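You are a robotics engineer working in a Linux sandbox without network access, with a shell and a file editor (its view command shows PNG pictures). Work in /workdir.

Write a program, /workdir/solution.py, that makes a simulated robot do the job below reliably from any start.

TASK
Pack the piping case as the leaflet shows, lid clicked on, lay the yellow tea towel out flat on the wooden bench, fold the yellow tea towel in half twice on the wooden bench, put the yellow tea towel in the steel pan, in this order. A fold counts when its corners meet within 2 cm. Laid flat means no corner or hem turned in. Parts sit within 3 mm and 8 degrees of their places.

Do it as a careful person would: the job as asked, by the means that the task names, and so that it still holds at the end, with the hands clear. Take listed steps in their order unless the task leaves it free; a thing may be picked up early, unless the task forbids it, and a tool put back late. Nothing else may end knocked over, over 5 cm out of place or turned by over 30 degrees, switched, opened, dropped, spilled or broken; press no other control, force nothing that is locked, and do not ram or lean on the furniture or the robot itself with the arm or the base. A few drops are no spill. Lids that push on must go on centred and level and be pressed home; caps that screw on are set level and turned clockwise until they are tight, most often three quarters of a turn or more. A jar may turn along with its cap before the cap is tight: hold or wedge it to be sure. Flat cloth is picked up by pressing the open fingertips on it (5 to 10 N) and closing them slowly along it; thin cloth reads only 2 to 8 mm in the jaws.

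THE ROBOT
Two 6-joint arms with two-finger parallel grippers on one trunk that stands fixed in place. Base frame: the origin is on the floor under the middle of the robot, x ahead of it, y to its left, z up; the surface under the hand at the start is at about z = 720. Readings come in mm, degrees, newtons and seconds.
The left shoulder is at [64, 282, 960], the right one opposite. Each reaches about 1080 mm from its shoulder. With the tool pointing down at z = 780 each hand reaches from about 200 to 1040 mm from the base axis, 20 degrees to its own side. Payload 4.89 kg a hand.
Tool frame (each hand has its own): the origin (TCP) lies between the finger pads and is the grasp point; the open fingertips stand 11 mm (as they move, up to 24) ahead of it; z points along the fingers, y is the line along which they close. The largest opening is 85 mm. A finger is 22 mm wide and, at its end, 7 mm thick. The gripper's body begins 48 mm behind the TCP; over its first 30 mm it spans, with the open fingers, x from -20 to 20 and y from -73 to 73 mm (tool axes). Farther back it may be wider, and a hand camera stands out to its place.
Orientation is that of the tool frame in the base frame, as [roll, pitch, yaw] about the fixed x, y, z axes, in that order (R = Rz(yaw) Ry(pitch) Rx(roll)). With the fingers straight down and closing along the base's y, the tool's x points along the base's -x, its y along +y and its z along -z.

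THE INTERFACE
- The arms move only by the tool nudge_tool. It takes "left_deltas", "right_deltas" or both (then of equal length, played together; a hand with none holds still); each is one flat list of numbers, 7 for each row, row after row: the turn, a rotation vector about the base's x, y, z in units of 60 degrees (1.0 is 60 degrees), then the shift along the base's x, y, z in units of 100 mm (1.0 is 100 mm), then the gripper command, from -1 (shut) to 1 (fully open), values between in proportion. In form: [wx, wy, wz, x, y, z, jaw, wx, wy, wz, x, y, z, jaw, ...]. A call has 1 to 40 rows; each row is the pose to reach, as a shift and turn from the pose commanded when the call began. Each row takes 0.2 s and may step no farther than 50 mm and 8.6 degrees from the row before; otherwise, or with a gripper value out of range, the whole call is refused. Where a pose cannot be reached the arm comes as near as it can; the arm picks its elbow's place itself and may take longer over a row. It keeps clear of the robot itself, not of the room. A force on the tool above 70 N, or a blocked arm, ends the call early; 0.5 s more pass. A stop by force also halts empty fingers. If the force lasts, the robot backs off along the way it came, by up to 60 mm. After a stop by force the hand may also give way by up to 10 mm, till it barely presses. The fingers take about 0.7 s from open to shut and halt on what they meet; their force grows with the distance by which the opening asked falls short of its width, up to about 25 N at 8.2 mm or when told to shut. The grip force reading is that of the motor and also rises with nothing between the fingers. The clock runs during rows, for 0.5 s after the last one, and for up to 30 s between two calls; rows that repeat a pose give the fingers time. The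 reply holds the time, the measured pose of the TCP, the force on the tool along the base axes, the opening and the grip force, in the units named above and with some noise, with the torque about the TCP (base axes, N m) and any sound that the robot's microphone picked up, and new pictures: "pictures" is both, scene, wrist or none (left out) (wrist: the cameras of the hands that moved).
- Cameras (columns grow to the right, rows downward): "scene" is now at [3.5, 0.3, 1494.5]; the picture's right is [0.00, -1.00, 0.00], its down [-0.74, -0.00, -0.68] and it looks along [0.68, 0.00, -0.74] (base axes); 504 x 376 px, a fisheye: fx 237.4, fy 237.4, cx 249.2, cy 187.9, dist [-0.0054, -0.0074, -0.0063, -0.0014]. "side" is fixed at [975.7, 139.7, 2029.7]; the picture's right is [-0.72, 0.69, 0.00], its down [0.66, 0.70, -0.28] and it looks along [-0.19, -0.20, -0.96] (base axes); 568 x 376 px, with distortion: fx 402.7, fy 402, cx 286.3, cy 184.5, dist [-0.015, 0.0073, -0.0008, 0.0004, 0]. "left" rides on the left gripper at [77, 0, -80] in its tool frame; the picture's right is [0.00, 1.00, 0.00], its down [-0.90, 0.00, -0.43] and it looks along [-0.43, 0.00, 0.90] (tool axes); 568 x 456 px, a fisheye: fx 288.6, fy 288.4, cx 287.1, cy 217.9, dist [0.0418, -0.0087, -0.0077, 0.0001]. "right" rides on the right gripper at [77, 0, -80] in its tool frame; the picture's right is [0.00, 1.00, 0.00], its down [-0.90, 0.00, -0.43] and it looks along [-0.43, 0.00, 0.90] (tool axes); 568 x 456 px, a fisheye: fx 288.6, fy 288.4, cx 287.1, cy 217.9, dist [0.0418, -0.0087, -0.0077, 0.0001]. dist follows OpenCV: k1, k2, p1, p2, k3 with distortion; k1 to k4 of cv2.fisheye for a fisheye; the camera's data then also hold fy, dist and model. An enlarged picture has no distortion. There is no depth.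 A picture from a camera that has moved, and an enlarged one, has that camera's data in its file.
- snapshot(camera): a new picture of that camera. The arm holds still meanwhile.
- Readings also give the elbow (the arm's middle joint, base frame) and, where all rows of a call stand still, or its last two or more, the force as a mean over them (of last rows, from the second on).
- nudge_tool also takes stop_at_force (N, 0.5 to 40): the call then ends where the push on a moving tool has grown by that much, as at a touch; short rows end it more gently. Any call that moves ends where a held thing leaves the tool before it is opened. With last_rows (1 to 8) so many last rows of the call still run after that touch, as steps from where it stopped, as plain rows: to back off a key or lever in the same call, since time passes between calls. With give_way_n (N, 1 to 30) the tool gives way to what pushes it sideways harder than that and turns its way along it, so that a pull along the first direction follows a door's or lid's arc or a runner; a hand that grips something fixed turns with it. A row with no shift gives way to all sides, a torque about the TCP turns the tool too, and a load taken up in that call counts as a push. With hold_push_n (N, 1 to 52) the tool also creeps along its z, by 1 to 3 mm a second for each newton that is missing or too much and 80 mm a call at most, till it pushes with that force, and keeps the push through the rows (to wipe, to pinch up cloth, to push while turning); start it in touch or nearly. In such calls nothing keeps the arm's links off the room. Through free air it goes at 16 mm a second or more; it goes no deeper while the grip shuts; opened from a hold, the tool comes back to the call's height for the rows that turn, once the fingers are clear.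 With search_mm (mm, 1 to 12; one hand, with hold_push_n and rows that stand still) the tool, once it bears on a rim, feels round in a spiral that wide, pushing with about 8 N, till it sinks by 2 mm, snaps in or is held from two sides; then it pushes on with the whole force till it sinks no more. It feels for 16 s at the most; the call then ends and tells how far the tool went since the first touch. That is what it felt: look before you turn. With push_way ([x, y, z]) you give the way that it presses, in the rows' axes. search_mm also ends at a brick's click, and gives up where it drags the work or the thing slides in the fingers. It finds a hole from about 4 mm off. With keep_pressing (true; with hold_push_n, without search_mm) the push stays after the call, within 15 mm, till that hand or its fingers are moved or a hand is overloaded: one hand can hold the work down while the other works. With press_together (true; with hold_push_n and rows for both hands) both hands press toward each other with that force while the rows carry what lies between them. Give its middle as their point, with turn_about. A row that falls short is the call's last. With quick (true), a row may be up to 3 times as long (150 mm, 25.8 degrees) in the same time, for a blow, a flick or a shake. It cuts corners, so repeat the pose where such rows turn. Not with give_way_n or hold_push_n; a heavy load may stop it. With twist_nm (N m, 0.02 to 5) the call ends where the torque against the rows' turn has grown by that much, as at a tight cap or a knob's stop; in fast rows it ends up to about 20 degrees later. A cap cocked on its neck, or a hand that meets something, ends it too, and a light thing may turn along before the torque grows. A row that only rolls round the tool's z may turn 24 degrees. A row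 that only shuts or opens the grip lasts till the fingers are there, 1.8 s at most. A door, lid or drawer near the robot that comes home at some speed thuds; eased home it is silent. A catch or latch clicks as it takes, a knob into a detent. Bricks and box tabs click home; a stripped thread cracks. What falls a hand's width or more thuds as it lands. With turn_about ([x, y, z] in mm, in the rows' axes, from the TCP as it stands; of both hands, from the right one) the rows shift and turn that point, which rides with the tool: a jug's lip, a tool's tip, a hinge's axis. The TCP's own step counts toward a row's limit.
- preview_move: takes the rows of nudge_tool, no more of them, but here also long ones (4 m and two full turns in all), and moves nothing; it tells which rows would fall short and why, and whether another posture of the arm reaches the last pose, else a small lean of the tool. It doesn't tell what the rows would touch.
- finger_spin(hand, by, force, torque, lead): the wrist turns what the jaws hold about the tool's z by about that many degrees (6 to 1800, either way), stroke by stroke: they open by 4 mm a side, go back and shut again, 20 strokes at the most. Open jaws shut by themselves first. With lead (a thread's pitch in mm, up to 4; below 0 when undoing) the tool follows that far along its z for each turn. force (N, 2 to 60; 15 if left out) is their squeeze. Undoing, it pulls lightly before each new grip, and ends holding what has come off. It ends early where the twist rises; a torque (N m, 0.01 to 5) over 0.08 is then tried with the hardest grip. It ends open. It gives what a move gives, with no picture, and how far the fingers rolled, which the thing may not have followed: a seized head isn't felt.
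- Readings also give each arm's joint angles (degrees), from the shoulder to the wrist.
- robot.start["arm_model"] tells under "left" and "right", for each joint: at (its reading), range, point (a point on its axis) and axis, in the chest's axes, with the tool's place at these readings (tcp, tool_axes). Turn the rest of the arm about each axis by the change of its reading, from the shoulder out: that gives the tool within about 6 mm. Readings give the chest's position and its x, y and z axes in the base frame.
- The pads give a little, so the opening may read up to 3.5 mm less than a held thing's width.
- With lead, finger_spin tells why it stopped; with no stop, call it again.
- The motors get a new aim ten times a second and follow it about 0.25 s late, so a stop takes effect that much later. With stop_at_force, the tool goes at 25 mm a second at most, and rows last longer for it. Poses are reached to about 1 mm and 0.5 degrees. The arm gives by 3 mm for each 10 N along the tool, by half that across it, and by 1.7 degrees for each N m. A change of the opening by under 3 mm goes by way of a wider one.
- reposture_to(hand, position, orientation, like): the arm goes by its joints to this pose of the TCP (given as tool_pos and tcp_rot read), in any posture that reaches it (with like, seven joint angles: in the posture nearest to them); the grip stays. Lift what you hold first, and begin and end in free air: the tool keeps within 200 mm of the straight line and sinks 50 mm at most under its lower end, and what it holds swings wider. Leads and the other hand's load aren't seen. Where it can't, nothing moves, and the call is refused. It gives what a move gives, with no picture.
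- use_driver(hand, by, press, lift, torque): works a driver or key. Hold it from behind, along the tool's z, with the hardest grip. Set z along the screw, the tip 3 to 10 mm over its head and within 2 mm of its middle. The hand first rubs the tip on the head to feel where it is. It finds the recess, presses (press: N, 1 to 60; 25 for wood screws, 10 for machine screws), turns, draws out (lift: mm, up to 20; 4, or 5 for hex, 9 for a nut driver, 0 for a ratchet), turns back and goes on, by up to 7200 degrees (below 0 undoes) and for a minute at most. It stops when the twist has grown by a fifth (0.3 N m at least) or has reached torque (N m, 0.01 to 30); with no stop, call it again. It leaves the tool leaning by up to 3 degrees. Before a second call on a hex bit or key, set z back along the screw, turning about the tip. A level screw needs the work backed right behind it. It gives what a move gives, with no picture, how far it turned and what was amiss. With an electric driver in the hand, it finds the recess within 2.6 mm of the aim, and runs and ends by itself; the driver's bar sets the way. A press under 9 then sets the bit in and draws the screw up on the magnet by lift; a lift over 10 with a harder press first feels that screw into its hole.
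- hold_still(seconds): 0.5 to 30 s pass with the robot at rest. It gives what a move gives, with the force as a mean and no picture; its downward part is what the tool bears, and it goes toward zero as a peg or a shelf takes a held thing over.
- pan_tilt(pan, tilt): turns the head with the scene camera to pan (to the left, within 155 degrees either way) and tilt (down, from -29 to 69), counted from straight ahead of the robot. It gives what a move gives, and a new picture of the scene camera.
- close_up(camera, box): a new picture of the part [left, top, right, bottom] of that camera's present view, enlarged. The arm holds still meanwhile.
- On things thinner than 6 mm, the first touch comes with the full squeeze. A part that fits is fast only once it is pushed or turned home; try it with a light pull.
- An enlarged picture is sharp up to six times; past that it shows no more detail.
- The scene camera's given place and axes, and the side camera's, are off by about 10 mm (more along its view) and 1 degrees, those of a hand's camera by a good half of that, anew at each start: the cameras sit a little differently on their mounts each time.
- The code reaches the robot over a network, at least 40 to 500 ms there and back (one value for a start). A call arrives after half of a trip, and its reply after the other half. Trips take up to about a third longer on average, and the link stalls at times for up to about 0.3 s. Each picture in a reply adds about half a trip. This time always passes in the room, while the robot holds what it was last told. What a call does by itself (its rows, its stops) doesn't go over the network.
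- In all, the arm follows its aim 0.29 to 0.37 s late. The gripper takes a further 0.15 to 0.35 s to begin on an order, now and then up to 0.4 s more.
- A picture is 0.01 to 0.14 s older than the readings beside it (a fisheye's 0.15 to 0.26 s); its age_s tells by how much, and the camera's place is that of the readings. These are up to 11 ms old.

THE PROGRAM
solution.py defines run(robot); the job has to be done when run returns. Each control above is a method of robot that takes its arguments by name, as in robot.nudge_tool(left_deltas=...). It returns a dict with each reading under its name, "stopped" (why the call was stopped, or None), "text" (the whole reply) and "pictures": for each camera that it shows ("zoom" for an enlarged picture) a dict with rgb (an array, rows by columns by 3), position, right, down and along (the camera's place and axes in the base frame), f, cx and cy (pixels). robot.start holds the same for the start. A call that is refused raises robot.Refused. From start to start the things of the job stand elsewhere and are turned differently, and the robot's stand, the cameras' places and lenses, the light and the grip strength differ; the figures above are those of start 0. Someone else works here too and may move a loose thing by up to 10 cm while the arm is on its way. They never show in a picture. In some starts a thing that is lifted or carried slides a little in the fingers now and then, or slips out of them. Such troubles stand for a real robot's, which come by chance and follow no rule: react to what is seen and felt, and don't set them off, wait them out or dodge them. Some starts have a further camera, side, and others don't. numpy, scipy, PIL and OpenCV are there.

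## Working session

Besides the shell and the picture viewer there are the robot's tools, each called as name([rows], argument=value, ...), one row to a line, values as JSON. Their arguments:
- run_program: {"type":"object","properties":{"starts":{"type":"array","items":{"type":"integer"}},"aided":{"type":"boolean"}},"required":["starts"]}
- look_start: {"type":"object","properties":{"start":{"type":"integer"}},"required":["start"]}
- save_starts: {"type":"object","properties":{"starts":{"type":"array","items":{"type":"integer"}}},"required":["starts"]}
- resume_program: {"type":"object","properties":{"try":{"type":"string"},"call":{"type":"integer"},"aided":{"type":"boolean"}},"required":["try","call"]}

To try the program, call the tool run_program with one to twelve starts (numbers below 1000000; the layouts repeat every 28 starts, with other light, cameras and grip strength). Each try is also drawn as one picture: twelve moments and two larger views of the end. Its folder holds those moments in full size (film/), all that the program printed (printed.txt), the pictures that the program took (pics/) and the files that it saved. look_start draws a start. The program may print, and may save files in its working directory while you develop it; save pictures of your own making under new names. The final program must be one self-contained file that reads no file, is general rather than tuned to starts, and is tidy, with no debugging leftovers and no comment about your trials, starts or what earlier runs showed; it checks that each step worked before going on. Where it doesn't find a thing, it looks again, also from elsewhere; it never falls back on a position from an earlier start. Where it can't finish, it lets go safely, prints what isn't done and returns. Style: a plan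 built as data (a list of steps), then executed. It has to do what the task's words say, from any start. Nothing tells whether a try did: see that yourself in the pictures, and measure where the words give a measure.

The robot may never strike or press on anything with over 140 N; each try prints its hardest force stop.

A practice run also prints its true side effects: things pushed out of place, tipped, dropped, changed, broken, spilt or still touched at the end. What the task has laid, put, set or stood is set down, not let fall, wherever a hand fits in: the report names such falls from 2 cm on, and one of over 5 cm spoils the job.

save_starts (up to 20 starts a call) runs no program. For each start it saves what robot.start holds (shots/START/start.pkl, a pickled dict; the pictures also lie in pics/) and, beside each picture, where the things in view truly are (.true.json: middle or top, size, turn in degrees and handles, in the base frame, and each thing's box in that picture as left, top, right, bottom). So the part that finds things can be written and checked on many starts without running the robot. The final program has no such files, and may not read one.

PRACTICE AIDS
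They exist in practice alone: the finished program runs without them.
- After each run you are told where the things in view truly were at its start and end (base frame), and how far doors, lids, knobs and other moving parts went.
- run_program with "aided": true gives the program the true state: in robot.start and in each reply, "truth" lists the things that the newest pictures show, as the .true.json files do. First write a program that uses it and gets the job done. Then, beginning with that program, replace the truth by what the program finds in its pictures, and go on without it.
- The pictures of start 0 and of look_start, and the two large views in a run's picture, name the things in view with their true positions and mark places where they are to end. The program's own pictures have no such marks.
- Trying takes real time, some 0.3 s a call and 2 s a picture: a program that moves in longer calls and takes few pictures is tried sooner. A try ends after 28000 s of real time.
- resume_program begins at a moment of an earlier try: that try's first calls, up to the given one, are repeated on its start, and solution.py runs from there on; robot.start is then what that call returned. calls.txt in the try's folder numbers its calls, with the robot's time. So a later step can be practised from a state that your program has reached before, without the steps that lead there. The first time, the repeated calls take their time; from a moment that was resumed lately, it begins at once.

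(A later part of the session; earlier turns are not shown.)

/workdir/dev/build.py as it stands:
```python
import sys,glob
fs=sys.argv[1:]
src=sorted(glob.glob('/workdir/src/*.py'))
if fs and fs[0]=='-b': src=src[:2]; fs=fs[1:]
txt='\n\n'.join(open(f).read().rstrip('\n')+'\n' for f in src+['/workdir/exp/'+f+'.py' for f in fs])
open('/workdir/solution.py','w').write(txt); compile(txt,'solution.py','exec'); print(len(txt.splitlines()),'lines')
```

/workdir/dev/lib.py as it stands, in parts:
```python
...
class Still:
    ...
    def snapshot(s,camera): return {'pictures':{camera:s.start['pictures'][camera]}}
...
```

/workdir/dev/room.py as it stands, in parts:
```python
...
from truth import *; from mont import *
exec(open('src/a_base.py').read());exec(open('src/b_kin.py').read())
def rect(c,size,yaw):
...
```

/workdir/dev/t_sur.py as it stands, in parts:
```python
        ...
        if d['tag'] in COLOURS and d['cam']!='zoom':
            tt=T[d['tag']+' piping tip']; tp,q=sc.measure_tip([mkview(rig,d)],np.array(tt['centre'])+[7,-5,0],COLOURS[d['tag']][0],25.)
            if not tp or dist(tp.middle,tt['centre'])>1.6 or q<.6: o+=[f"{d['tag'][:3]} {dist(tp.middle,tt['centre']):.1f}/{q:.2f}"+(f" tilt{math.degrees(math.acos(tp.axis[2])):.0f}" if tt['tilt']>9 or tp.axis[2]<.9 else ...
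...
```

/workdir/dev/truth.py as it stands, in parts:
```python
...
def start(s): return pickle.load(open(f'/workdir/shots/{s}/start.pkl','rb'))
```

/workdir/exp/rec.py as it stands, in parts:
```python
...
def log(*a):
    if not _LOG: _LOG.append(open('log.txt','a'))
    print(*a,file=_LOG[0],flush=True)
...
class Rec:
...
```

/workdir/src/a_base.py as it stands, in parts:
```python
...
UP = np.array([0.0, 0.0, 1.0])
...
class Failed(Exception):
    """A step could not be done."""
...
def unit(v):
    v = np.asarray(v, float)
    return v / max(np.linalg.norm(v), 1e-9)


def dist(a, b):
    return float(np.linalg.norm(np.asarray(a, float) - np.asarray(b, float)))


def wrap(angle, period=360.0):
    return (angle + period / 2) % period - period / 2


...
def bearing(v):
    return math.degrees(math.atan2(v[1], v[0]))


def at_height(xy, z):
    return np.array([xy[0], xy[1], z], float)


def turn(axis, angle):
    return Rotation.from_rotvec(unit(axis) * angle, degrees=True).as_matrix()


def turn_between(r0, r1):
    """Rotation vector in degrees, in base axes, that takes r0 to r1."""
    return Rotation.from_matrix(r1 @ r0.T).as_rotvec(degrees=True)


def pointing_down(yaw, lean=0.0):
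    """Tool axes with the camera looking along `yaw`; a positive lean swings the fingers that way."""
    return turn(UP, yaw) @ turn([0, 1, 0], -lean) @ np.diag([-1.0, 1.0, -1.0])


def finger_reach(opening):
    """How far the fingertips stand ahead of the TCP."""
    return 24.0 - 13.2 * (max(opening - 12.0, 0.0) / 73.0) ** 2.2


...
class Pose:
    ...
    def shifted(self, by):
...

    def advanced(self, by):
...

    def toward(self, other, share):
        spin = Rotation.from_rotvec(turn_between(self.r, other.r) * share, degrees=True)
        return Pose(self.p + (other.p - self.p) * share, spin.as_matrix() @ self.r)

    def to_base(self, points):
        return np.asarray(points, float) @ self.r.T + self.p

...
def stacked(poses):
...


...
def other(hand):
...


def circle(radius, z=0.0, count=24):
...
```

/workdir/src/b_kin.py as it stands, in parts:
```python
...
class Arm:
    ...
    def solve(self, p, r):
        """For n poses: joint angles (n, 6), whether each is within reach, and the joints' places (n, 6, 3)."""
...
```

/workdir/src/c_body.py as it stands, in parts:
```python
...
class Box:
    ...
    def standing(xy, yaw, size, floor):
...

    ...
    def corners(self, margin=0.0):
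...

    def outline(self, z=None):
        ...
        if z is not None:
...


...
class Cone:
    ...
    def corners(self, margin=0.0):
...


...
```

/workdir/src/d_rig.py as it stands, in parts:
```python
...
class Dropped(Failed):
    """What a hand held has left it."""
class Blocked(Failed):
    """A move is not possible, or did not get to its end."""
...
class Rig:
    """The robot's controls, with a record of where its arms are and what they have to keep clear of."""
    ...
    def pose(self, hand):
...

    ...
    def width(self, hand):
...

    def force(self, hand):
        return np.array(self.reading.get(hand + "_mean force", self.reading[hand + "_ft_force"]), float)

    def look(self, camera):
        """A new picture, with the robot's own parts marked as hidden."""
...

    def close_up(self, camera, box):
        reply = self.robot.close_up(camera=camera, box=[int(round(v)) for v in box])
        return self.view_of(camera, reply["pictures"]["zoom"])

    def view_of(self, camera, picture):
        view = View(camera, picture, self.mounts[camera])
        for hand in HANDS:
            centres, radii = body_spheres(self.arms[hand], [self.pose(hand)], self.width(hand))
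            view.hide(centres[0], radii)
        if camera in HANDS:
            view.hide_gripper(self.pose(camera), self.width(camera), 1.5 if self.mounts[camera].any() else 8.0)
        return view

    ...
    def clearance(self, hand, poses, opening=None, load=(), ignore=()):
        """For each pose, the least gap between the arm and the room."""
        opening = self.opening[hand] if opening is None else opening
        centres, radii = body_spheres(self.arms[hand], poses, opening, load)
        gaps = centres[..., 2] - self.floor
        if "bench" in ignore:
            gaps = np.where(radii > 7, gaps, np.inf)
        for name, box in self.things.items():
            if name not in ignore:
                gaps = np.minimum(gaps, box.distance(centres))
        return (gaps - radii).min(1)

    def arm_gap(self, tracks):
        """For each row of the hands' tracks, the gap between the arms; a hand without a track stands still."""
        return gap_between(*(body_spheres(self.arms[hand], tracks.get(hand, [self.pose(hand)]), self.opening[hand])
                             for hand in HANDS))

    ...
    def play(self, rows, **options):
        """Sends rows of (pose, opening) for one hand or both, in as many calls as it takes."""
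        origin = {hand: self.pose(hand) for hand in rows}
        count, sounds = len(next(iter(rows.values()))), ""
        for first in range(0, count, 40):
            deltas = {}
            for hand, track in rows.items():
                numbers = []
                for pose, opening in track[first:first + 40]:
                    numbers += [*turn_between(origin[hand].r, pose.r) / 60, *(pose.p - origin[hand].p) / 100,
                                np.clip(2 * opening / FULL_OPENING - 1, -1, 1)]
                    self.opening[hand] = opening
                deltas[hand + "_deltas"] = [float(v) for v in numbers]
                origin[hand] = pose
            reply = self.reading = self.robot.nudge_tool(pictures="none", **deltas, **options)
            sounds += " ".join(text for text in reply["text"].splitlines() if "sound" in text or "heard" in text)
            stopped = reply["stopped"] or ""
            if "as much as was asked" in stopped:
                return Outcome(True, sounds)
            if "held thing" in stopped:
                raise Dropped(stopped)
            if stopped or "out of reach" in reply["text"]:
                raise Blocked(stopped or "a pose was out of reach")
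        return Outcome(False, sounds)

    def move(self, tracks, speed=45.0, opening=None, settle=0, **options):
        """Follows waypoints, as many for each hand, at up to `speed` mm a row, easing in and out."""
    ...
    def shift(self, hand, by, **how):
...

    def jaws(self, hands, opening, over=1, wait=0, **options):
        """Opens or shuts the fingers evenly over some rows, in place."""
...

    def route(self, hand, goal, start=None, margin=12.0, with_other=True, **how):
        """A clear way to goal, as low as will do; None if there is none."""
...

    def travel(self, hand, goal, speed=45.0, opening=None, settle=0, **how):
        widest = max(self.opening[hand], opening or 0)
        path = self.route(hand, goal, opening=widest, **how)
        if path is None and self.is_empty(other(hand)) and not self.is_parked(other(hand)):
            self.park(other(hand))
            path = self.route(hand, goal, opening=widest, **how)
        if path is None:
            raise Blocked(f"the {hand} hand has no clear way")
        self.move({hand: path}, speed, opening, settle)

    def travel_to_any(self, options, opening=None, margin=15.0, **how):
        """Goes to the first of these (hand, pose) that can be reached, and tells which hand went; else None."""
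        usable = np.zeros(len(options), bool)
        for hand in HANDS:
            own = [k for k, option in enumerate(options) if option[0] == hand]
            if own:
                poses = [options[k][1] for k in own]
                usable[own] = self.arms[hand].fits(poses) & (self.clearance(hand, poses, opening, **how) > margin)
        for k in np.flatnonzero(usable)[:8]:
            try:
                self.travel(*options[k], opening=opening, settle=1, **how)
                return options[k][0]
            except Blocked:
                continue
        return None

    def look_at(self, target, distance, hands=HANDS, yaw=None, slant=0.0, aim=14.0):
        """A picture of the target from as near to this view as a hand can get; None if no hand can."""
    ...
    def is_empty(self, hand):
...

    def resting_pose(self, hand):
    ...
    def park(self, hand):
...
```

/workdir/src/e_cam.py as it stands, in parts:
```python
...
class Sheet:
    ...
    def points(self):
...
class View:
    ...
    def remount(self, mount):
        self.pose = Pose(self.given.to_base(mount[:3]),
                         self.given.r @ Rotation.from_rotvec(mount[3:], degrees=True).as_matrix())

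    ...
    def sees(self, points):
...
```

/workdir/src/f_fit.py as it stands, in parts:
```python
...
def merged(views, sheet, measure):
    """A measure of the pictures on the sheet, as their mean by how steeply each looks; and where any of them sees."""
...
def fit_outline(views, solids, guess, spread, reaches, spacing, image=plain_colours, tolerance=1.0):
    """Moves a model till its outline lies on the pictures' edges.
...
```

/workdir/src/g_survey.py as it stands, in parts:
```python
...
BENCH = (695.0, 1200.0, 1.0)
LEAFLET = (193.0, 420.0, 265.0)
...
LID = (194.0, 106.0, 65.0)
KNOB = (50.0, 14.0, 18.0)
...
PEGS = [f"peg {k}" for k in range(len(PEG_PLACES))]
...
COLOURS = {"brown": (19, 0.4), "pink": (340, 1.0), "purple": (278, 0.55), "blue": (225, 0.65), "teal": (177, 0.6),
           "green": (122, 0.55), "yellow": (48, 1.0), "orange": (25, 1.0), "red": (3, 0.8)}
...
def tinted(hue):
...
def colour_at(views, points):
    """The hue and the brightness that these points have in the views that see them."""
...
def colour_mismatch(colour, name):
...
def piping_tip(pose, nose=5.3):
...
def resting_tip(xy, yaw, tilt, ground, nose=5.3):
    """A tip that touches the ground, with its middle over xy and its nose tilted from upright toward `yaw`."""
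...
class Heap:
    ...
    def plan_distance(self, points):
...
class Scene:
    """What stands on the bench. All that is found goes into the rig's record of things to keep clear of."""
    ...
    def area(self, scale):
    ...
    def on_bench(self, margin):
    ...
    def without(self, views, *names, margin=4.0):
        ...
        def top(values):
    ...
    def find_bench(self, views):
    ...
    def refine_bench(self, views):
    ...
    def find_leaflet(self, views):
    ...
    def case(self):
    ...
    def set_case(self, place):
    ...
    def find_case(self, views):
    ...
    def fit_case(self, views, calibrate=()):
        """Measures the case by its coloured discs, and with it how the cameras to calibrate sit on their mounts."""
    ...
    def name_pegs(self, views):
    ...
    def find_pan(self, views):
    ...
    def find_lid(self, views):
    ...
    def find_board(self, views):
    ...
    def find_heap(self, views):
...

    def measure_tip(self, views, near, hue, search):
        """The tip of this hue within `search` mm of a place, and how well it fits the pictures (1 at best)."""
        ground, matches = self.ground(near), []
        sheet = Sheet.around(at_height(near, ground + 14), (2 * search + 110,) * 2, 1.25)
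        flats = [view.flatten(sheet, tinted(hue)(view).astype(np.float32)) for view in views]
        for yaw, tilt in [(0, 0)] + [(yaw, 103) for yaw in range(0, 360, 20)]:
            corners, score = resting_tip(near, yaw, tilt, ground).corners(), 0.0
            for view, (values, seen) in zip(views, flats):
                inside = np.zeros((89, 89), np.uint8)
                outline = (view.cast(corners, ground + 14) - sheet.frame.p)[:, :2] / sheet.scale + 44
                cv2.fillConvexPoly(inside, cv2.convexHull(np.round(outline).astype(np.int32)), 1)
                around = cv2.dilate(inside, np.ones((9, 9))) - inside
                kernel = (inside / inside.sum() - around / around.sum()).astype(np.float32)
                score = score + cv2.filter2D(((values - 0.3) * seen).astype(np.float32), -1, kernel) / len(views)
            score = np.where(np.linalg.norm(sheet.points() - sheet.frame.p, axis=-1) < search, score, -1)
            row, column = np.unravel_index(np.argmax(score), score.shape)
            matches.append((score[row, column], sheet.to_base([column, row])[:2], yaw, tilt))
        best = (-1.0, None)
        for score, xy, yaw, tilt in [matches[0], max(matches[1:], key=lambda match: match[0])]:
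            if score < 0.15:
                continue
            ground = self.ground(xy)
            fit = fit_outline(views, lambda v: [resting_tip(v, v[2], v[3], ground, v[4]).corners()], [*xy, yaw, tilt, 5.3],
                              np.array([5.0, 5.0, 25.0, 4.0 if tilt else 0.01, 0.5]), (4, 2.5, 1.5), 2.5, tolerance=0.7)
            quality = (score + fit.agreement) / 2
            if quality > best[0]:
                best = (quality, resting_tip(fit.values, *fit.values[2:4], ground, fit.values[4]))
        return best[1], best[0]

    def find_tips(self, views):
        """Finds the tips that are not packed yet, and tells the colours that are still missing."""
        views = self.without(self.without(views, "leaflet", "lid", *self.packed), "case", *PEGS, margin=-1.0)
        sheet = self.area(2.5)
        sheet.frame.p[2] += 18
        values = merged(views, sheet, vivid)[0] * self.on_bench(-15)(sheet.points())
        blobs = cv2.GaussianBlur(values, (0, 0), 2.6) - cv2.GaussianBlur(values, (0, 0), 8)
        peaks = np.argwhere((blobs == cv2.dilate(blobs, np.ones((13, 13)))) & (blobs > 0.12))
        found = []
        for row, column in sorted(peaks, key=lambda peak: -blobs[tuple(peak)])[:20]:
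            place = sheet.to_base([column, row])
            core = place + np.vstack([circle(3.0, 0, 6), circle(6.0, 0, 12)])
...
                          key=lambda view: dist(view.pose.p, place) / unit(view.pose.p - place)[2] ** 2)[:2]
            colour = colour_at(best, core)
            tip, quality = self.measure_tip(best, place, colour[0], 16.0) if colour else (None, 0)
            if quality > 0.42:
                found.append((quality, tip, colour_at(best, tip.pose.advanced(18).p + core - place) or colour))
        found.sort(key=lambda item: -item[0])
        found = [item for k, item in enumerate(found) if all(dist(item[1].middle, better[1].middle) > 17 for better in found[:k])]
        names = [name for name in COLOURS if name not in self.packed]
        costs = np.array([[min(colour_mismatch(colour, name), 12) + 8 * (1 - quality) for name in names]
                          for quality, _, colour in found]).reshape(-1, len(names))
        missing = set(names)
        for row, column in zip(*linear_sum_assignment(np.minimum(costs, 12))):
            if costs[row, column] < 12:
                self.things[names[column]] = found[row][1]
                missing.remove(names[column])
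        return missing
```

View /workdir/view/a.png

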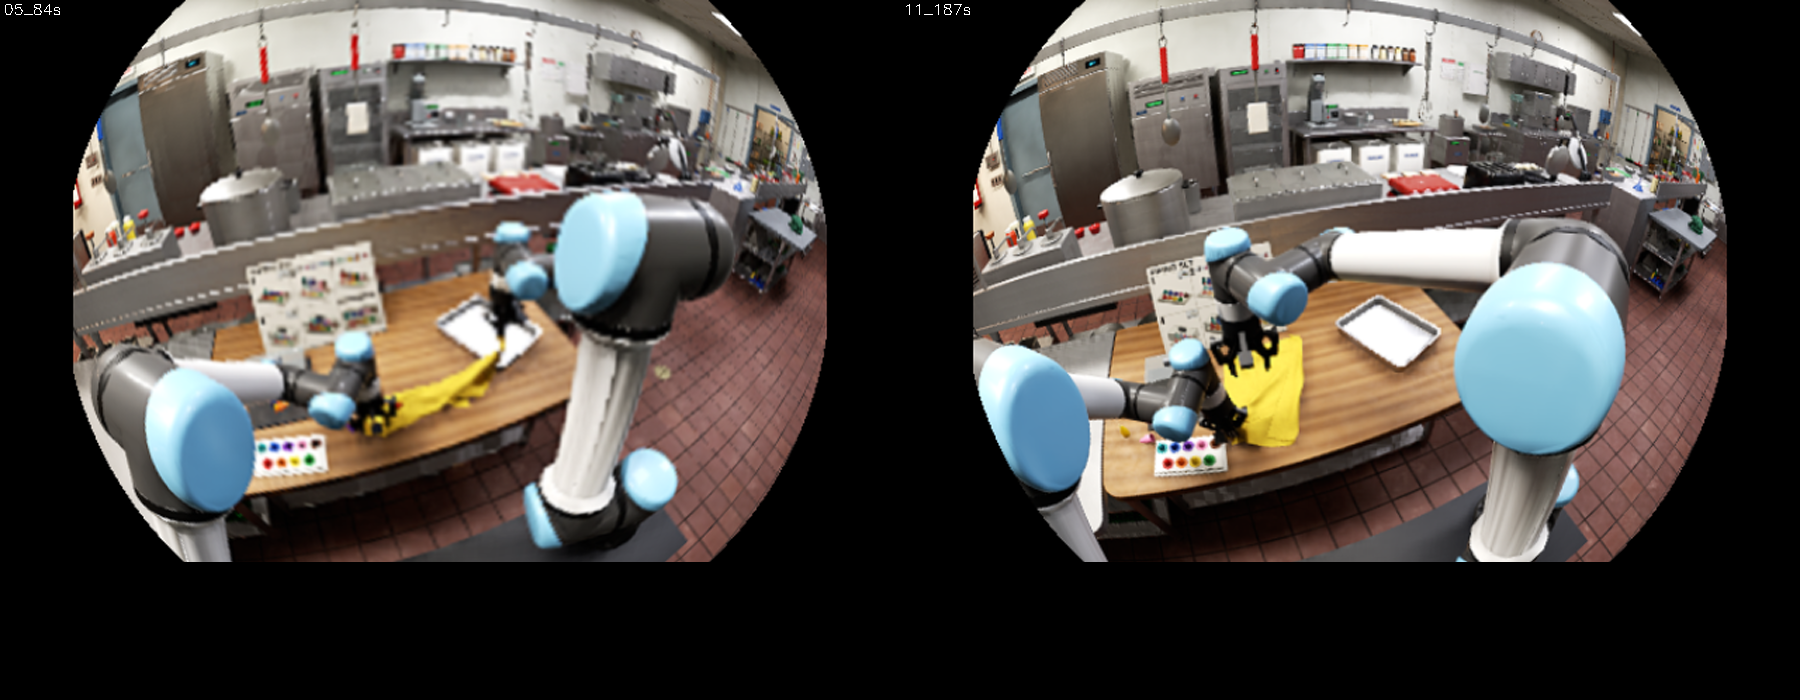

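```bash
cd /workdir
python - <<'E'
s=open('src/a_base.py').read()
s=s.replace('''    def to_base(self, points):''','''    def carrying(self, inner):
        """The pose that `inner`, given in this frame, has in the base frame."""
        return Pose(self.to_base(inner.p), self.r @ inner.r)

    def inverse(self):
        return Pose(-self.p @ self.r, self.r.T)

    def to_base(self, points):''')
s=s.replace('''def pointing_down(''','''def rotation(vector):
    return Rotation.from_rotvec(vector, degrees=True).as_matrix()


def tilt_of(axis):
    return math.degrees(math.acos(np.clip(axis[2], -1, 1)))


def pointing_down(''')
s=s.replace('''        spin = Rotation.from_rotvec(turn_between(self.r, other.r) * share, degrees=True)
        return Pose(self.p + (other.p - self.p) * share, spin.as_matrix() @ self.r)''','''        return Pose(self.p + (other.p - self.p) * share, rotation(turn_between(self.r, other.r) * share) @ self.r)''')
s=s.replace('''    return Rotation.from_rotvec(unit(axis) * angle, degrees=True).as_matrix()
''','''    return rotation(unit(axis) * angle)
''')
open('src/a_base.py','w').write(s)
s=open('src/e_cam.py').read()
s=s.replace('''        self.pose = Pose(self.given.to_base(mount[:3]),
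                         self.given.r @ Rotation.from_rotvec(mount[3:], degrees=True).as_matrix())''','''        self.pose = self.given.carrying(Pose(mount[:3], rotation(mount[3:])))''')
open('src/e_cam.py','w').write(s)

s=open('src/d_rig.py').read()
s=s.replace('''    def force(self, hand):''','''    def spread(self, hand):
        """How far apart the fingers are, or are about to be."""
        return max(self.opening[hand], self.width(hand))

    def force(self, hand):''')
s=s.replace("opening = self.opening[hand] if opening is None else opening\n        centres","opening = self.spread(hand) if opening is None else opening\n        centres")
s=s.replace("tracks.get(hand, [self.pose(hand)]), self.opening[hand])","tracks.get(hand, [self.pose(hand)]), self.spread(hand))")
a=s.index("    def travel(self"); b=s.index("    def travel_to_any")
s=s[:a]+'''    def travel(self, hand, goal, speed=45.0, opening=None, settle=0, **how):
        """Goes to goal by a clear way; the other arm, if it holds nothing, withdraws first."""
        if self.is_empty(other(hand)):
            self.park(other(hand))
        path = self.route(hand, goal, opening=max(self.spread(hand), opening or 0), **how)
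        if path is None:
            raise Blocked(f"the {hand} hand has no clear way")
        self.move({hand: path}, speed, opening, settle)

'''+s[b:]
s=s.replace('''    def look(self, camera):
        """A new picture, with the robot's own parts marked as hidden."""
        return self.view_of(camera, self.robot.snapshot(camera=camera)["pictures"][camera])
''','''    def look(self, camera, masked=True):
        """A new picture, with the robot's own parts marked as hidden."""
        return self.view_of(camera, self.robot.snapshot(camera=camera)["pictures"][camera], masked)
''')
s=s.replace('''    def close_up(self, camera, box):''','''    def close_up(self, camera, box, masked=True):''').replace('reply["pictures"]["zoom"])','reply["pictures"]["zoom"], masked)')
s=s.replace("def view_of(self, camera, picture):","def view_of(self, camera, picture, masked=True):").replace("        if camera in HANDS:\n            view.hide_gripper","        if masked and camera in HANDS:\n            view.hide_gripper")
s=s.replace('''            sounds += " ".join(text for text in reply["text"].splitlines() if "sound" in text or "heard" in text)''','''            sounds += " ".join(text for text in reply["text"].splitlines() if "click" in text)''')
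open('src/d_rig.py','w').write(s)

s=open('src/g_survey.py').read()
s=s.replace('''    def measure_tip(self, views, near, hue, search):
        """The tip of this hue within `search` mm of a place, and how well it fits the pictures (1 at best)."""
        ground, matches = self.ground(near), []''','''    def measure_tip(self, views, colour, near, search, known=None):
        """The tip of this colour within `search` mm of a place, and how well it fits the pictures (1 at best).

        From aslant a tip that stands looks much like one that lies, so how it was `known` to be counts too.
        """
        ground, hue, matches = self.ground(near), COLOURS[colour][0], []''')
s=s.replace('''        best = (-1.0, None)
        for score, xy''','''        fits = [(0.0, 0.0, None)]
        for score, xy''')
s=s.replace('''            quality = (score + fit.agreement) / 2
            if quality > best[0]:
                best = (quality, resting_tip(fit.values, *fit.values[2:4], ground, fit.values[4]))
        return best[1], best[0]
''','''            tip, quality = resting_tip(fit.values, *fit.values[2:4], ground, fit.values[4]), (score + fit.agreement) / 2
            unchanged = known is not None and dist(known.middle, tip.middle) < 18 and known.axis @ tip.axis > 0.8
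            fits.append((quality + 0.15 * unchanged, quality, tip))
        _, quality, tip = max(fits, key=lambda fit: fit[0])
        return tip, quality
''')
a=s.index("    def find_tips(")
s=s[:a]+'''    def find_tips(self, views):
        """Finds the tips that are not packed yet, and tells the colours that it has not found."""
        views = self.without(self.without(views, "leaflet", "lid", *self.packed), "case", *PEGS, margin=-1.0)
        names, sheet, found = [name for name in COLOURS if name not in self.packed], self.area(3.0), []
        sheet.frame.p[2] += 18
        for name in names:
            values = merged(views, sheet, tinted(COLOURS[name][0]))[0] * self.on_bench(-15)(sheet.points())
            blobs = cv2.GaussianBlur(values, (0, 0), 2.2) - cv2.GaussianBlur(values, (0, 0), 7)
            peaks = np.argwhere((blobs == cv2.dilate(blobs, np.ones((11, 11)))) & (blobs > 0.1))
            for row, column in sorted(peaks, key=lambda peak: -blobs[tuple(peak)])[:4]:
                place = sheet.to_base([column, row])
                best = sorted((view for view in views if view.sees(place + circle(14.0)).mean() > 0.6),
                              key=lambda view: dist(view.pose.p, place) / unit(view.pose.p - place)[2] ** 3)[:2]
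                tip, quality = self.measure_tip(best, name, place, 16.0) if best else (None, 0)
                colour = quality > 0.4 and colour_at(best, tip.pose.advanced(18).p + circle(5.0))
                if colour:
                    found.append((quality, tip, colour))
        found.sort(key=lambda item: -item[0])
        found = [item for k, item in enumerate(found) if all(dist(item[1].middle, better[1].middle) > 17 for better in found[:k])]
        costs = np.array([[min(colour_mismatch(colour, name) + 10 * (1 - quality), 12) for name in names]
                          for quality, _, colour in found]).reshape(-1, len(names))
        for name in names:
            self.things.pop(name, None)
        for row, column in zip(*linear_sum_assignment(costs)):
            if costs[row, column] < 12:
                self.things[names[column]] = found[row][1]
        return [name for name in names if name not in self.things]

    # ---- looking round

    def overview(self, places=((-150, -390), (90, -390), (90, 0), (-150, 0), (-150, 370), (90, 370)), distance=430.0, swing=0.0):
        """Pictures from high over these places of the bench, given from its middle to the back and to the left."""
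        views = [self.rig.look_at(self.bench.pose.to_base([back, left, 0]), distance, yaw=self.bench.yaw + swing, aim=8.0)
                 for back, left in places]
        return [view for view in views if view]

    def keep_above(self, height):
        self.things["unexplored"] = Box.standing(self.bench.pose.p, self.bench.yaw, (*BENCH[:2], height), self.floor)

    def locate_bench(self):
        rig = self.rig
        views = [rig.view_of(camera, rig.robot.start["pictures"][camera]) for camera in ("scene",) + HANDS]
        rig.move({hand: [Pose(at_height(rig.pose(hand).p, rig.resting_pose(hand).p[2]), rig.pose(hand).r)] for hand in HANDS})
        for pan in (0, -45, 45, None):
            if self.find_bench(views):
                return
            if pan is not None:
                rig.reading = rig.robot.pan_tilt(pan=pan, tilt=48)
                views.append(rig.look("scene"))
        raise Failed("the wooden bench is not in sight")

    def calibrate(self):
        """Measures the case from several sides, which also shows how the hands' cameras sit on their mounts."""
        views = []
        for hand in sorted(HANDS, key=self.rig.is_parked):
            outward = bearing(self.case.p - self.rig.arms[hand].base)
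            for swing, distance, slant, aim in ((-65, 240, 0, 4), (0, 300, 20, 20), (65, 240, 0, 12)):
                views.append(self.rig.look_at(self.case.p, distance, (hand,), outward + swing, slant, aim))
        views = [view for view in views if view]
        hands = tuple(hand for hand in HANDS if any(view.camera == hand for view in views))
        if not views or not self.find_case(views):
            return False
        fit = self.fit_case(views, hands)
        if fit.agreement < 0.6:
            return False
        self.set_case(fit.values[:3])
        self.rig.mounts.update(zip(hands, fit.values[3:].reshape(-1, 6)))
        return self.name_pegs(views)

    def survey(self):
        self.locate_bench()
        views = []
        for swing in (0, 50, -50):
            self.keep_above(LEAFLET[2] + 15)
            views += self.overview(swing=swing)
            self.refine_bench(views)
            if self.find_case(views) and self.find_pan(views) and self.find_leaflet(views):
                self.keep_above(LID[2] + KNOB[2] + 15)
                if self.pegs or self.calibrate():
                    for view in views:
                        view.remount(self.rig.mounts[view.camera])
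                    self.refine_bench(views)
                    if self.find_pan(views) and self.find_leaflet(views) and self.find_lid(views) and self.find_heap(views):
                        self.find_board(views)
                        self.find_tips(views)
                        del self.things["unexplored"]
                        return
        raise Failed("the case, its lid, the leaflet, the towel and the pan were not all found")
'''
open('src/g_survey.py','w').write(s)
E
cat > src/h_case.py <<'E'
# ---------------------------------------------------------------- packing the case

class Missed(Failed):
    """A thing was not where it was expected, or not taken or set as planned."""


@dataclass
class Carry:
    """One pick and place of a tip: the tool's pose at the pick, and the spot for it unless it goes on its peg."""

    cost: float
    hand: str
    grip: Pose
    spot: np.ndarray = None
    lean: float = None
    yaws: tuple = tuple(range(0, 360, 15))


def upright_lean(held):
    """The tool's lean at which a tip, given in the tool's frame, is upright."""
    return math.degrees(math.atan2(-held.r[0, 2], -held.r[2, 2]))


def tip_spheres(held):
    return [(*held.advanced(along).p, radius) for along, radius in ((9, 14), (22, 11), (35, 8))]


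class Packer:
    GRIP_OPENING, RELEASE_OPENING, HOVER = 37.0, 32.0, 48.0
    STEEPEST_LEANS = (-72.0, 36.0)

    def __init__(self, rig, scene):
        self.rig, self.scene, self.things = rig, scene, scene.things

    # ---- planning

    def rate(self, hand, tools, opening, ignore):
        """A cost for going straight down to each of these tool poses; infinite where the arm cannot."""
        rig, arm = self.rig, self.rig.arms[hand]
        joints, fits, _ = arm.solve(*stacked(tools))
        fits &= arm.fits([tool.shifted(UP * (self.HOVER + 6)) for tool in tools])
        costs, usable = np.full(len(tools), np.inf), np.flatnonzero(fits)
        if len(usable):
            gaps = np.min([rig.clearance(hand, [tools[k].shifted(UP * lift) for k in usable], opening, ignore=ignore)
                           for lift in (0, 12, 28, self.HOVER)], 0)
            strain = 0.04 * np.abs(joints[usable, 5]) + 0.6 * np.maximum(25 - joints[usable, 2], 0)
            costs[usable] = np.where(gaps > 1.0, 4 * np.maximum(10 - gaps, 0) + strain, np.inf)
        return costs

    def grips(self, tip):
        """Tool poses that close on the straight part of a tip, with the fingertips just clear of the ground."""
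        ground, found = tip.corners()[:, 2].min(), []
        if tilt_of(tip.axis) < 30:
            ways = [(yaw, lean) for yaw in range(0, 360, 15) for lean in (0, -10, 10, -20, 20, -30, 30, -40, -50)]
        else:
            ways = [(bearing(tip.axis) + flip, lean) for flip in (0, 180) for lean in range(-72, 37, 6)]
        for yaw, lean in ways:
            axes = pointing_down(yaw, lean)
            across = abs(axes[:, 0] @ tip.axis)
            middle = tip.pose.advanced(11 + 4 * across).p
            end = middle + axes[:, 2] * (8 - 3 * across)
            end[2] = max(end[2], ground + 2.8 + 11 * abs(axes[2, 0]))
            found.append((Pose(end, axes).advanced(-finger_reach(2 * tip.radius)), abs(lean)))
        return found

    def best_grips(self, hand, colour, ignore):
        """For each way of holding the tip, named by its upright lean, the cheapest (cost, tool pose)."""
        tip, best = self.things[colour], {}
        tools, leans = zip(*self.grips(tip))
        under = ("bench", "board") if tip.corners()[:, 2].min() > self.scene.floor + 4 else ("bench",)
        for tool, lean, cost in zip(tools, leans, self.rate(hand, tools, self.GRIP_OPENING, (colour, *under, *ignore))):
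            cost += 0.5 * lean + 0.03 * np.linalg.norm(turn_between(self.rig.pose(hand).r, tool.r))
            key = round(upright_lean(tool.inverse().carrying(tip.pose)))
            if cost < best.get(key, (np.inf,))[0]:
                best[key] = (cost, tool)
        return best

    def seating(self, hand, colour, held):
        """The cheapest (cost, tool pose) that puts a held tip on its peg."""
        seat, peg = self.scene.seat(colour), PEGS[self.scene.pegs[colour]]
        axes = [pointing_down(bearing(seat.r[:, 0]) + yaw, upright_lean(held)) for yaw in range(0, 360, 10)]
        tools = [Pose(seat.p - r @ held.p, r) for r in axes]
        costs = self.rate(hand, tools, self.RELEASE_OPENING, (colour, peg, "case"))
        costs += [0.03 * np.linalg.norm(turn_between(self.rig.pose(hand).r, r)) for r in axes]
        costs[self.rig.clearance(hand, tools, self.RELEASE_OPENING, ignore=(colour, peg)) < -1.5] = np.inf
        return costs.min(), tools[int(np.argmin(costs))]

    def setting_down(self, hand, colour, held, spots, lean, yaws):
        """The cheapest (cost, tool pose, spot) that sets a held tip down on one of these spots."""
        options = []
        for yaw in yaws:
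            axes = pointing_down(yaw, lean)
            tip = piping_tip(Pose(np.zeros(3), axes).carrying(held))
            offset = at_height(tip.middle, tip.corners()[:, 2].min())
            options += [(Pose(spot - offset, axes), spot) for spot in spots]
        costs = self.rate(hand, [tool for tool, _ in options], self.GRIP_OPENING + 8, (colour, "bench"))
        costs += [dist(spot, self.things[colour].middle) / 25 if colour in self.things else 0 for _, spot in options]
        return (costs.min(), *options[int(np.argmin(costs))])

    def free_spots(self, colour, hands):
        """Clear places on the bench over which one of these hands can point straight down, nearest to the case first."""
        spots = self.scene.area(45.0).points().reshape(-1, 3) * [1, 1, 0] + UP * self.scene.floor
        free = self.scene.on_bench(70)(spots)
        for name, thing in self.things.items():
            free &= (name == colour) | (thing.plan_distance(spots) > 48)
        spots = spots[free]
        tools = [Pose(spot + UP * 26, pointing_down(0)) for spot in spots]
        easy = np.any([self.rig.arms[hand].solve(*stacked(tools))[0][:, 2] > 30 for hand in hands], 0)
        return sorted(spots[easy], key=lambda spot: dist(spot, self.scene.case.p))[:24]

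    def plan(self, colour):
        """The next carry for this tip: on to its peg, else stood up on the bench, else laid where it can be stood up."""
        tip = self.things[colour]
        upright = Pose(np.array([0, 0, finger_reach(24) + 3]), pointing_down(0))
        seaters = [hand for hand in HANDS if np.isfinite(self.seating(hand, colour, upright)[0])]
        spots = self.free_spots(colour, seaters) if seaters else []
        for ignore in ((), ("towel",)):
            grips = [(hand, lean, cost, tool, tool.inverse().carrying(tip.pose))
                     for hand in HANDS for lean, (cost, tool) in self.best_grips(hand, colour, ignore).items()]
            direct, stood, laid = [], [], []
            for hand, lean, cost, tool, held in grips:
                if -55 < lean <= self.STEEPEST_LEANS[1]:
                    direct.append(Carry(cost + self.seating(hand, colour, held)[0], hand, tool))
            if any(np.isfinite(carry.cost) for carry in direct):
                return min(direct, key=lambda carry: carry.cost)
            for hand, lean, cost, tool, held in grips if spots else []:
                steepest = float(np.clip(lean, *self.STEEPEST_LEANS))
                if abs(lean - steepest) <= 16:
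                    more, _, spot = self.setting_down(hand, colour, held, spots, steepest, range(0, 360, 30))
                    stood.append(Carry(cost + more + 2 * abs(lean - steepest), hand, tool, spot, steepest))
                elif abs(tool.r[2, 0]) < 0.8:
                    as_picked = math.degrees(math.asin(-tool.r[2, 0]))
                    nose_toward_arm = bearing(tip.middle - self.rig.arms[hand].base) + (0 if lean < 0 else 180)
                    yaws = tuple(nose_toward_arm + np.array([0, 25, -25, 50, -50]))
                    more, _, spot = self.setting_down(hand, colour, held, spots, as_picked, yaws)
                    laid.append(Carry(cost + more, hand, tool, spot, as_picked, yaws))
            for carries in (stood, laid):
                if any(np.isfinite(carry.cost) for carry in carries):
                    return min(carries, key=lambda carry: carry.cost)
        raise Blocked(f"no hand can get at the {colour} tip")

    # ---- looking

    def sight_tip(self, view, colour, search):
        """Measures a loose tip in a close picture, and tells how far it is from where it was thought to be."""
        known = self.things[colour]
        nearby = [name for name in ("lid", "leaflet", *COLOURS, *PEGS) if name != colour and name in self.things
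                  and dist(self.things[name].pose.p, view.pose.p) < dist(known.pose.p, view.pose.p)]
        tip, quality = self.scene.measure_tip(self.scene.without([view], *nearby, margin=0.5), colour, known.middle, search, known)
        if quality < 0.42:
            del self.things[colour]
            raise Missed(f"the {colour} tip is not where it was")
        self.things[colour] = tip
        return dist(tip.middle, known.middle) + 20 * dist(tip.axis, known.axis)

    def locate_tip(self, colour):
        for swing in (0, 60, -60, None):
            if colour in self.things:
                view = self.rig.look_at(self.things[colour].middle, 190.0)
                if view:
                    self.sight_tip(view, colour, 22.0)
                return
            if swing is not None:
                self.scene.look_again(swing)
        raise Missed(f"the {colour} tip is not in sight")

    def tip_in_hand(self, hand, view, held):
        """Where the tip really sits in the fingers, given where it was thought to."""
        tool = self.rig.pose(hand)

        def posed(values):
            axes = rotation([0, values[3], 0]) @ held.r
            return Pose(held.advanced(10).p + values[:3] - axes[:, 2] * 10, axes)

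        fit = fit_outline([view], lambda v: [piping_tip(tool.carrying(posed(v)), v[4]).corners()], [0, 0, 0, 0, 5.3],
                          np.array([1.5, 0.4, 1.5, 2.0, 0.7]), (5, 3, 1.5), 1.5, tolerance=0.6)
        return posed(fit.values), fit.agreement

    def check_case(self, view, hidden=()):
        """Measures the case anew in a close picture; False if it is not there any more."""
        view = self.scene.without([view.without(hidden)], *PEGS, *self.scene.packed, margin=0.8)[0]
        fit = self.scene.fit_case([view])
        if fit.agreement > 0.6 and fit.coverage > 0.12:
            self.scene.set_case(fit.values)
        return fit.agreement > 0.6

    # ---- handling

    def descend(self, hand, tool, force):
        """Goes down to a pose, slowly over the last stretch, and tells how far short of it a touch stopped the hand."""
        rig = self.rig
        rig.move({hand: [tool]}, speed=5.0, stop_at_force=force)
        return rig.pose(hand).p[2] - tool.p[2]

    def pick(self, colour, carry):
        """Takes the tip and tells where it is in the tool's frame."""
        rig, hand, grip = self.rig, carry.hand, carry.grip
        before = self.things[colour]
        rig.travel(hand, grip.shifted(UP * self.HOVER), opening=self.GRIP_OPENING, settle=1, ignore=("towel", colour))
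        if self.sight_tip(rig.look(hand), colour, 10.0) > 9:
            raise Missed(f"the {colour} tip has moved")
        tip = self.things[colour]
        grip = grip.shifted((tip.middle - before.middle) * [1, 1, 0])
        rig.move({hand: [grip.shifted(UP * 38)]})
        if self.descend(hand, grip, 5.0) > 5:
            raise Missed(f"a finger met something beside the {colour} tip")
        rig.jaws([hand], 26.0, over=2)
        rig.jaws([hand], 0.0, over=1, wait=2)
        if not 17 < rig.width(hand) < 28:
            raise Missed(f"the {colour} tip is not in the fingers")
        held = rig.pose(hand).inverse().carrying(self.things.pop(colour).pose)
        axis = unit(held.r[:, 2] * [1, 0, 1])
        foot = held.advanced(10).p * [1, 0, 1] - axis * 10
        rig.shift(hand, UP * self.HOVER, speed=20.0)
        return Pose(foot, np.column_stack([np.cross([0, 1, 0], axis), [0, 1, 0], axis]))

    def hover_with(self, hand, tool, held):
        """Carries the tip to above a tool pose, and tells where it sits in the fingers by then."""
        rig = self.rig
        rig.travel(hand, tool.shifted(UP * self.HOVER), speed=35.0, settle=1, load=tip_spheres(held))
        picture = rig.robot.snapshot(camera=hand)["pictures"][hand]
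        held, agreement = self.tip_in_hand(hand, rig.view_of(hand, picture, masked=False), held)
        if rig.width(hand) < 8:
            raise Dropped("the tip has left the fingers")
        return held, rig.view_of(hand, picture)

    def let_go(self, hand, opening):
        self.rig.jaws([hand], opening, over=1, wait=2)
        self.rig.shift(hand, UP * self.HOVER, speed=20.0, settle=1)

    def set_down(self, colour, carry, held):
        rig, hand = self.rig, carry.hand
        cost, tool, _ = self.setting_down(hand, colour, held, [carry.spot], carry.lean, carry.yaws)
        if not np.isfinite(cost):
            raise Blocked(f"there is no way to set the {colour} tip down")
        held, _ = self.hover_with(hand, tool, held)
        lowest = piping_tip(tool.carrying(held)).corners()[:, 2].min()
        tool = tool.shifted(UP * (carry.spot[2] - lowest))
        rig.move({hand: [tool.shifted(UP * 10)]}, speed=20.0)
        rig.move({hand: [tool.shifted(UP * -4)]}, speed=2.0, stop_at_force=2.5)
        tip = piping_tip(rig.pose(hand).carrying(held))
        self.things[colour] = tip if tilt_of(tip.axis) > 30 else resting_tip(tip.pose.p, 0, 0, carry.spot[2])
        rig.jaws([hand], 25.0, over=1, wait=2)
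        self.let_go(hand, self.GRIP_OPENING + 8)

    def put_on_peg(self, colour, hand, held):
        rig, scene = self.rig, self.scene
        cost, tool = self.seating(hand, colour, held)
        if not np.isfinite(cost):
            raise Blocked(f"there is no way to the {colour} peg")
        held, view = self.hover_with(hand, tool, held)
        if not self.check_case(view, [piping_tip(rig.pose(hand).carrying(held)).corners(2.0)]):
            scene.locate_case(hand)
            return self.put_on_peg(colour, hand, held)
        axes = pointing_down(bearing(np.cross(tool.r[:, 1], UP)), upright_lean(held))
        tool = Pose(scene.seat(colour).p - axes @ held.p, axes)
        rig.move({hand: [tool.shifted(UP * (self.HOVER - 4)), tool.shifted(UP * 24)]}, speed=12.0)
        log('  held',np.round(held.p,1),round(upright_lean(held),1),'seat z',round(tool.p[2],1))
        rig.move({hand: [tool.shifted(UP * 6)]}, speed=5.0, stop_at_force=8.0)
        outcome = rig.move({hand: [tool.shifted(UP * -8)]}, speed=1.5, stop_at_force=14.0)
        short = rig.pose(hand).p[2] - tool.p[2]
        log('  short',round(short,1),outcome)
        self.let_go(hand, self.RELEASE_OPENING)
        self.things[colour] = piping_tip(scene.seat(colour))
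        scene.packed.append(colour)
        rig.look(hand)

    def pack_tip(self, colour):
        for _ in range(8):
            try:
                self.locate_tip(colour)
                carry = self.plan(colour)
                log('PLAN',colour,carry.hand,round(carry.cost),np.round(carry.grip.r[:,2],2),carry.spot,carry.lean)
                held = self.pick(colour, carry)
                if carry.spot is None:
                    return self.put_on_peg(colour, carry.hand, held)
                self.set_down(colour, carry, held)
            except Missed as e:
                log('MISSED',e)
                for hand in HANDS:
                    if self.rig.pose(hand).p[2] < self.scene.floor + 60:
                        self.let_go(hand, self.GRIP_OPENING)
        raise Failed(f"the {colour} tip is not on its peg")

    # ---- the lid

    def fit_lid(self, views, top, spread, reaches):
        """The pose of the lid's top face, starting from a guess."""
        def posed(values):
            return top.carrying(Pose(values[:3], rotation(values[3:])))

        def solids(values):
            return [Box(posed(values), np.array([*LID[:2], 0.0])).outline(),
                    Box(posed(values).advanced(KNOB[2] / 2), np.array(KNOB)).corners()]

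        fit = fit_outline(views, solids, np.zeros(6), np.array(spread, float), reaches, 3.0, tolerance=0.8)
        return posed(fit.values), fit
E
cat >> src/g_survey.py <<'E'

    def look_again(self, swing):
        """Looks over the whole bench for the loose things."""
        views = self.overview(swing=swing)
        if "case" not in self.packed and self.find_case(views):
            self.set_case(self.fit_case(self.without(views, *PEGS, *self.packed)).values)
        self.find_lid(views)
        self.find_heap(views)
        return self.find_tips(views)

    def locate_case(self, hand):
        raise Failed("the case has moved")
E
cat > exp/c1.py <<'E'
def report(robot,scene):
    T=robot.truth; o=[]
    for c in COLOURS:
        t=T.get(c+' piping tip')
        if t and c in scene.things: o.append(f"{c[:3]} {np.round(np.array(t['centre'])-scene.things[c].middle).astype(int)}"+(f" tilt{t['tilt']}" if t['tilt'] else ''))
        else: o.append(c+' ?')
    log('TIPS',*o)
    for n,k in (('piping case','case'),('case lid','lid'),('towel pan','pan'),('black pastry board','board')):
        if n in T and k in scene.things: t=T[n]; b=scene.things[k]; log('  ',k,np.round(b.pose.p[:2]-t.get('centre',t.get('top'))[:2],1),round(wrap(b.yaw-t['yaw'],180),1))
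def run(robot):
    import traceback
    robot=Rec(robot); rig=Rig(robot); scene=Scene(rig); packer=Packer(rig,scene)
    try:
        robot.tag='survey'; scene.survey(); report(robot,scene); log('mounts',{h:np.round(rig.mounts[h],2) for h in HANDS})
        for c in COLOURS:
            robot.tag=c; packer.pack_tip(c)
        report(robot,scene)
        robot.tag='packed'; rig.look_at(scene.case.p,200); rig.look_at(scene.case.p,200,slant=45)
        robot.tag='lid'
        for sw in(-30,30): rig.look_at(scene.things['knob'].pose.p,190,yaw=sw)
    except Exception: log(traceback.format_exc())
E
python dev/build.py rec c1; sed -i "s/sc.measure_tip(\[mkview(rig,d)\],np.array(tt\['centre'\])+\[7,-5,0\],COLOURS\[d\['tag'\]\]\[0\],25.)/sc.measure_tip([mkview(rig,d)],d['tag'],np.array(tt['centre'])+[7,-5,0],25.,sc.things.get(d['tag']))/" dev/t_sur.py; (python dev/t_sur.py 4 11 > /tmp/a.txt 2>&1 & python dev/t_sur.py 21 0 > /tmp/b.txt 2>&1; wait); cat /tmp/a.txt /tmp/b.txt
```

```text
1581 lines
4 bench 2,2,-0.7 case 6,-1,-2.0 True leaf True [1. 5.] 0.4 -0,1,0.1 0.95 True pan 8,6,-0.0 lid -3,-2,-0.2 board 2,-0,0.3 True missing [] red 4.0 5s 5s close gre 1.9/0.74
11 bench -7,4,0.0 case 14,3,1.0 True leaf True [10. 10.] 2.5 -0,1,-0.0 0.96 True pan 1,10,-0.2 lid -1,-1,-0.1 board 4,0,-0.1 True missing ['teal'] ora 182.4 red 59.8 6s 5s close bro 0.7/0.57
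21 bench -2,-11,-0.1 case -3,-5,2.0 True leaf True [2. 3.] -0.5 -1,0,-0.2 0.85 True pan -10,-5,0.2 lid 1,-4,-0.4 board 2,2,0.1 True missing [] gre 11.5 TILT ora 21.8 4s 5s close bro 1.7/0.80
0 bench 9,10,-0.5 case 8,1,2.0 True leaf True [7. 5.] -0.9 1,-0,-0.1 0.94 True pan 5,9,-0.4 lid -3,-4,0.7 board 3,-0,-0.2 True missing [] pin 4.6 6s 5s close
```

```bash
cd /workdir && python dev/build.py rec c1 && wc -l src/*.py | tail -12
```

```text
1581 lines
  122 src/a_base.py
   71 src/b_kin.py
  108 src/c_body.py
  227 src/d_rig.py
  152 src/e_cam.py
  143 src/f_fit.py
  394 src/g_survey.py
  297 src/h_case.py
 1514 total
```

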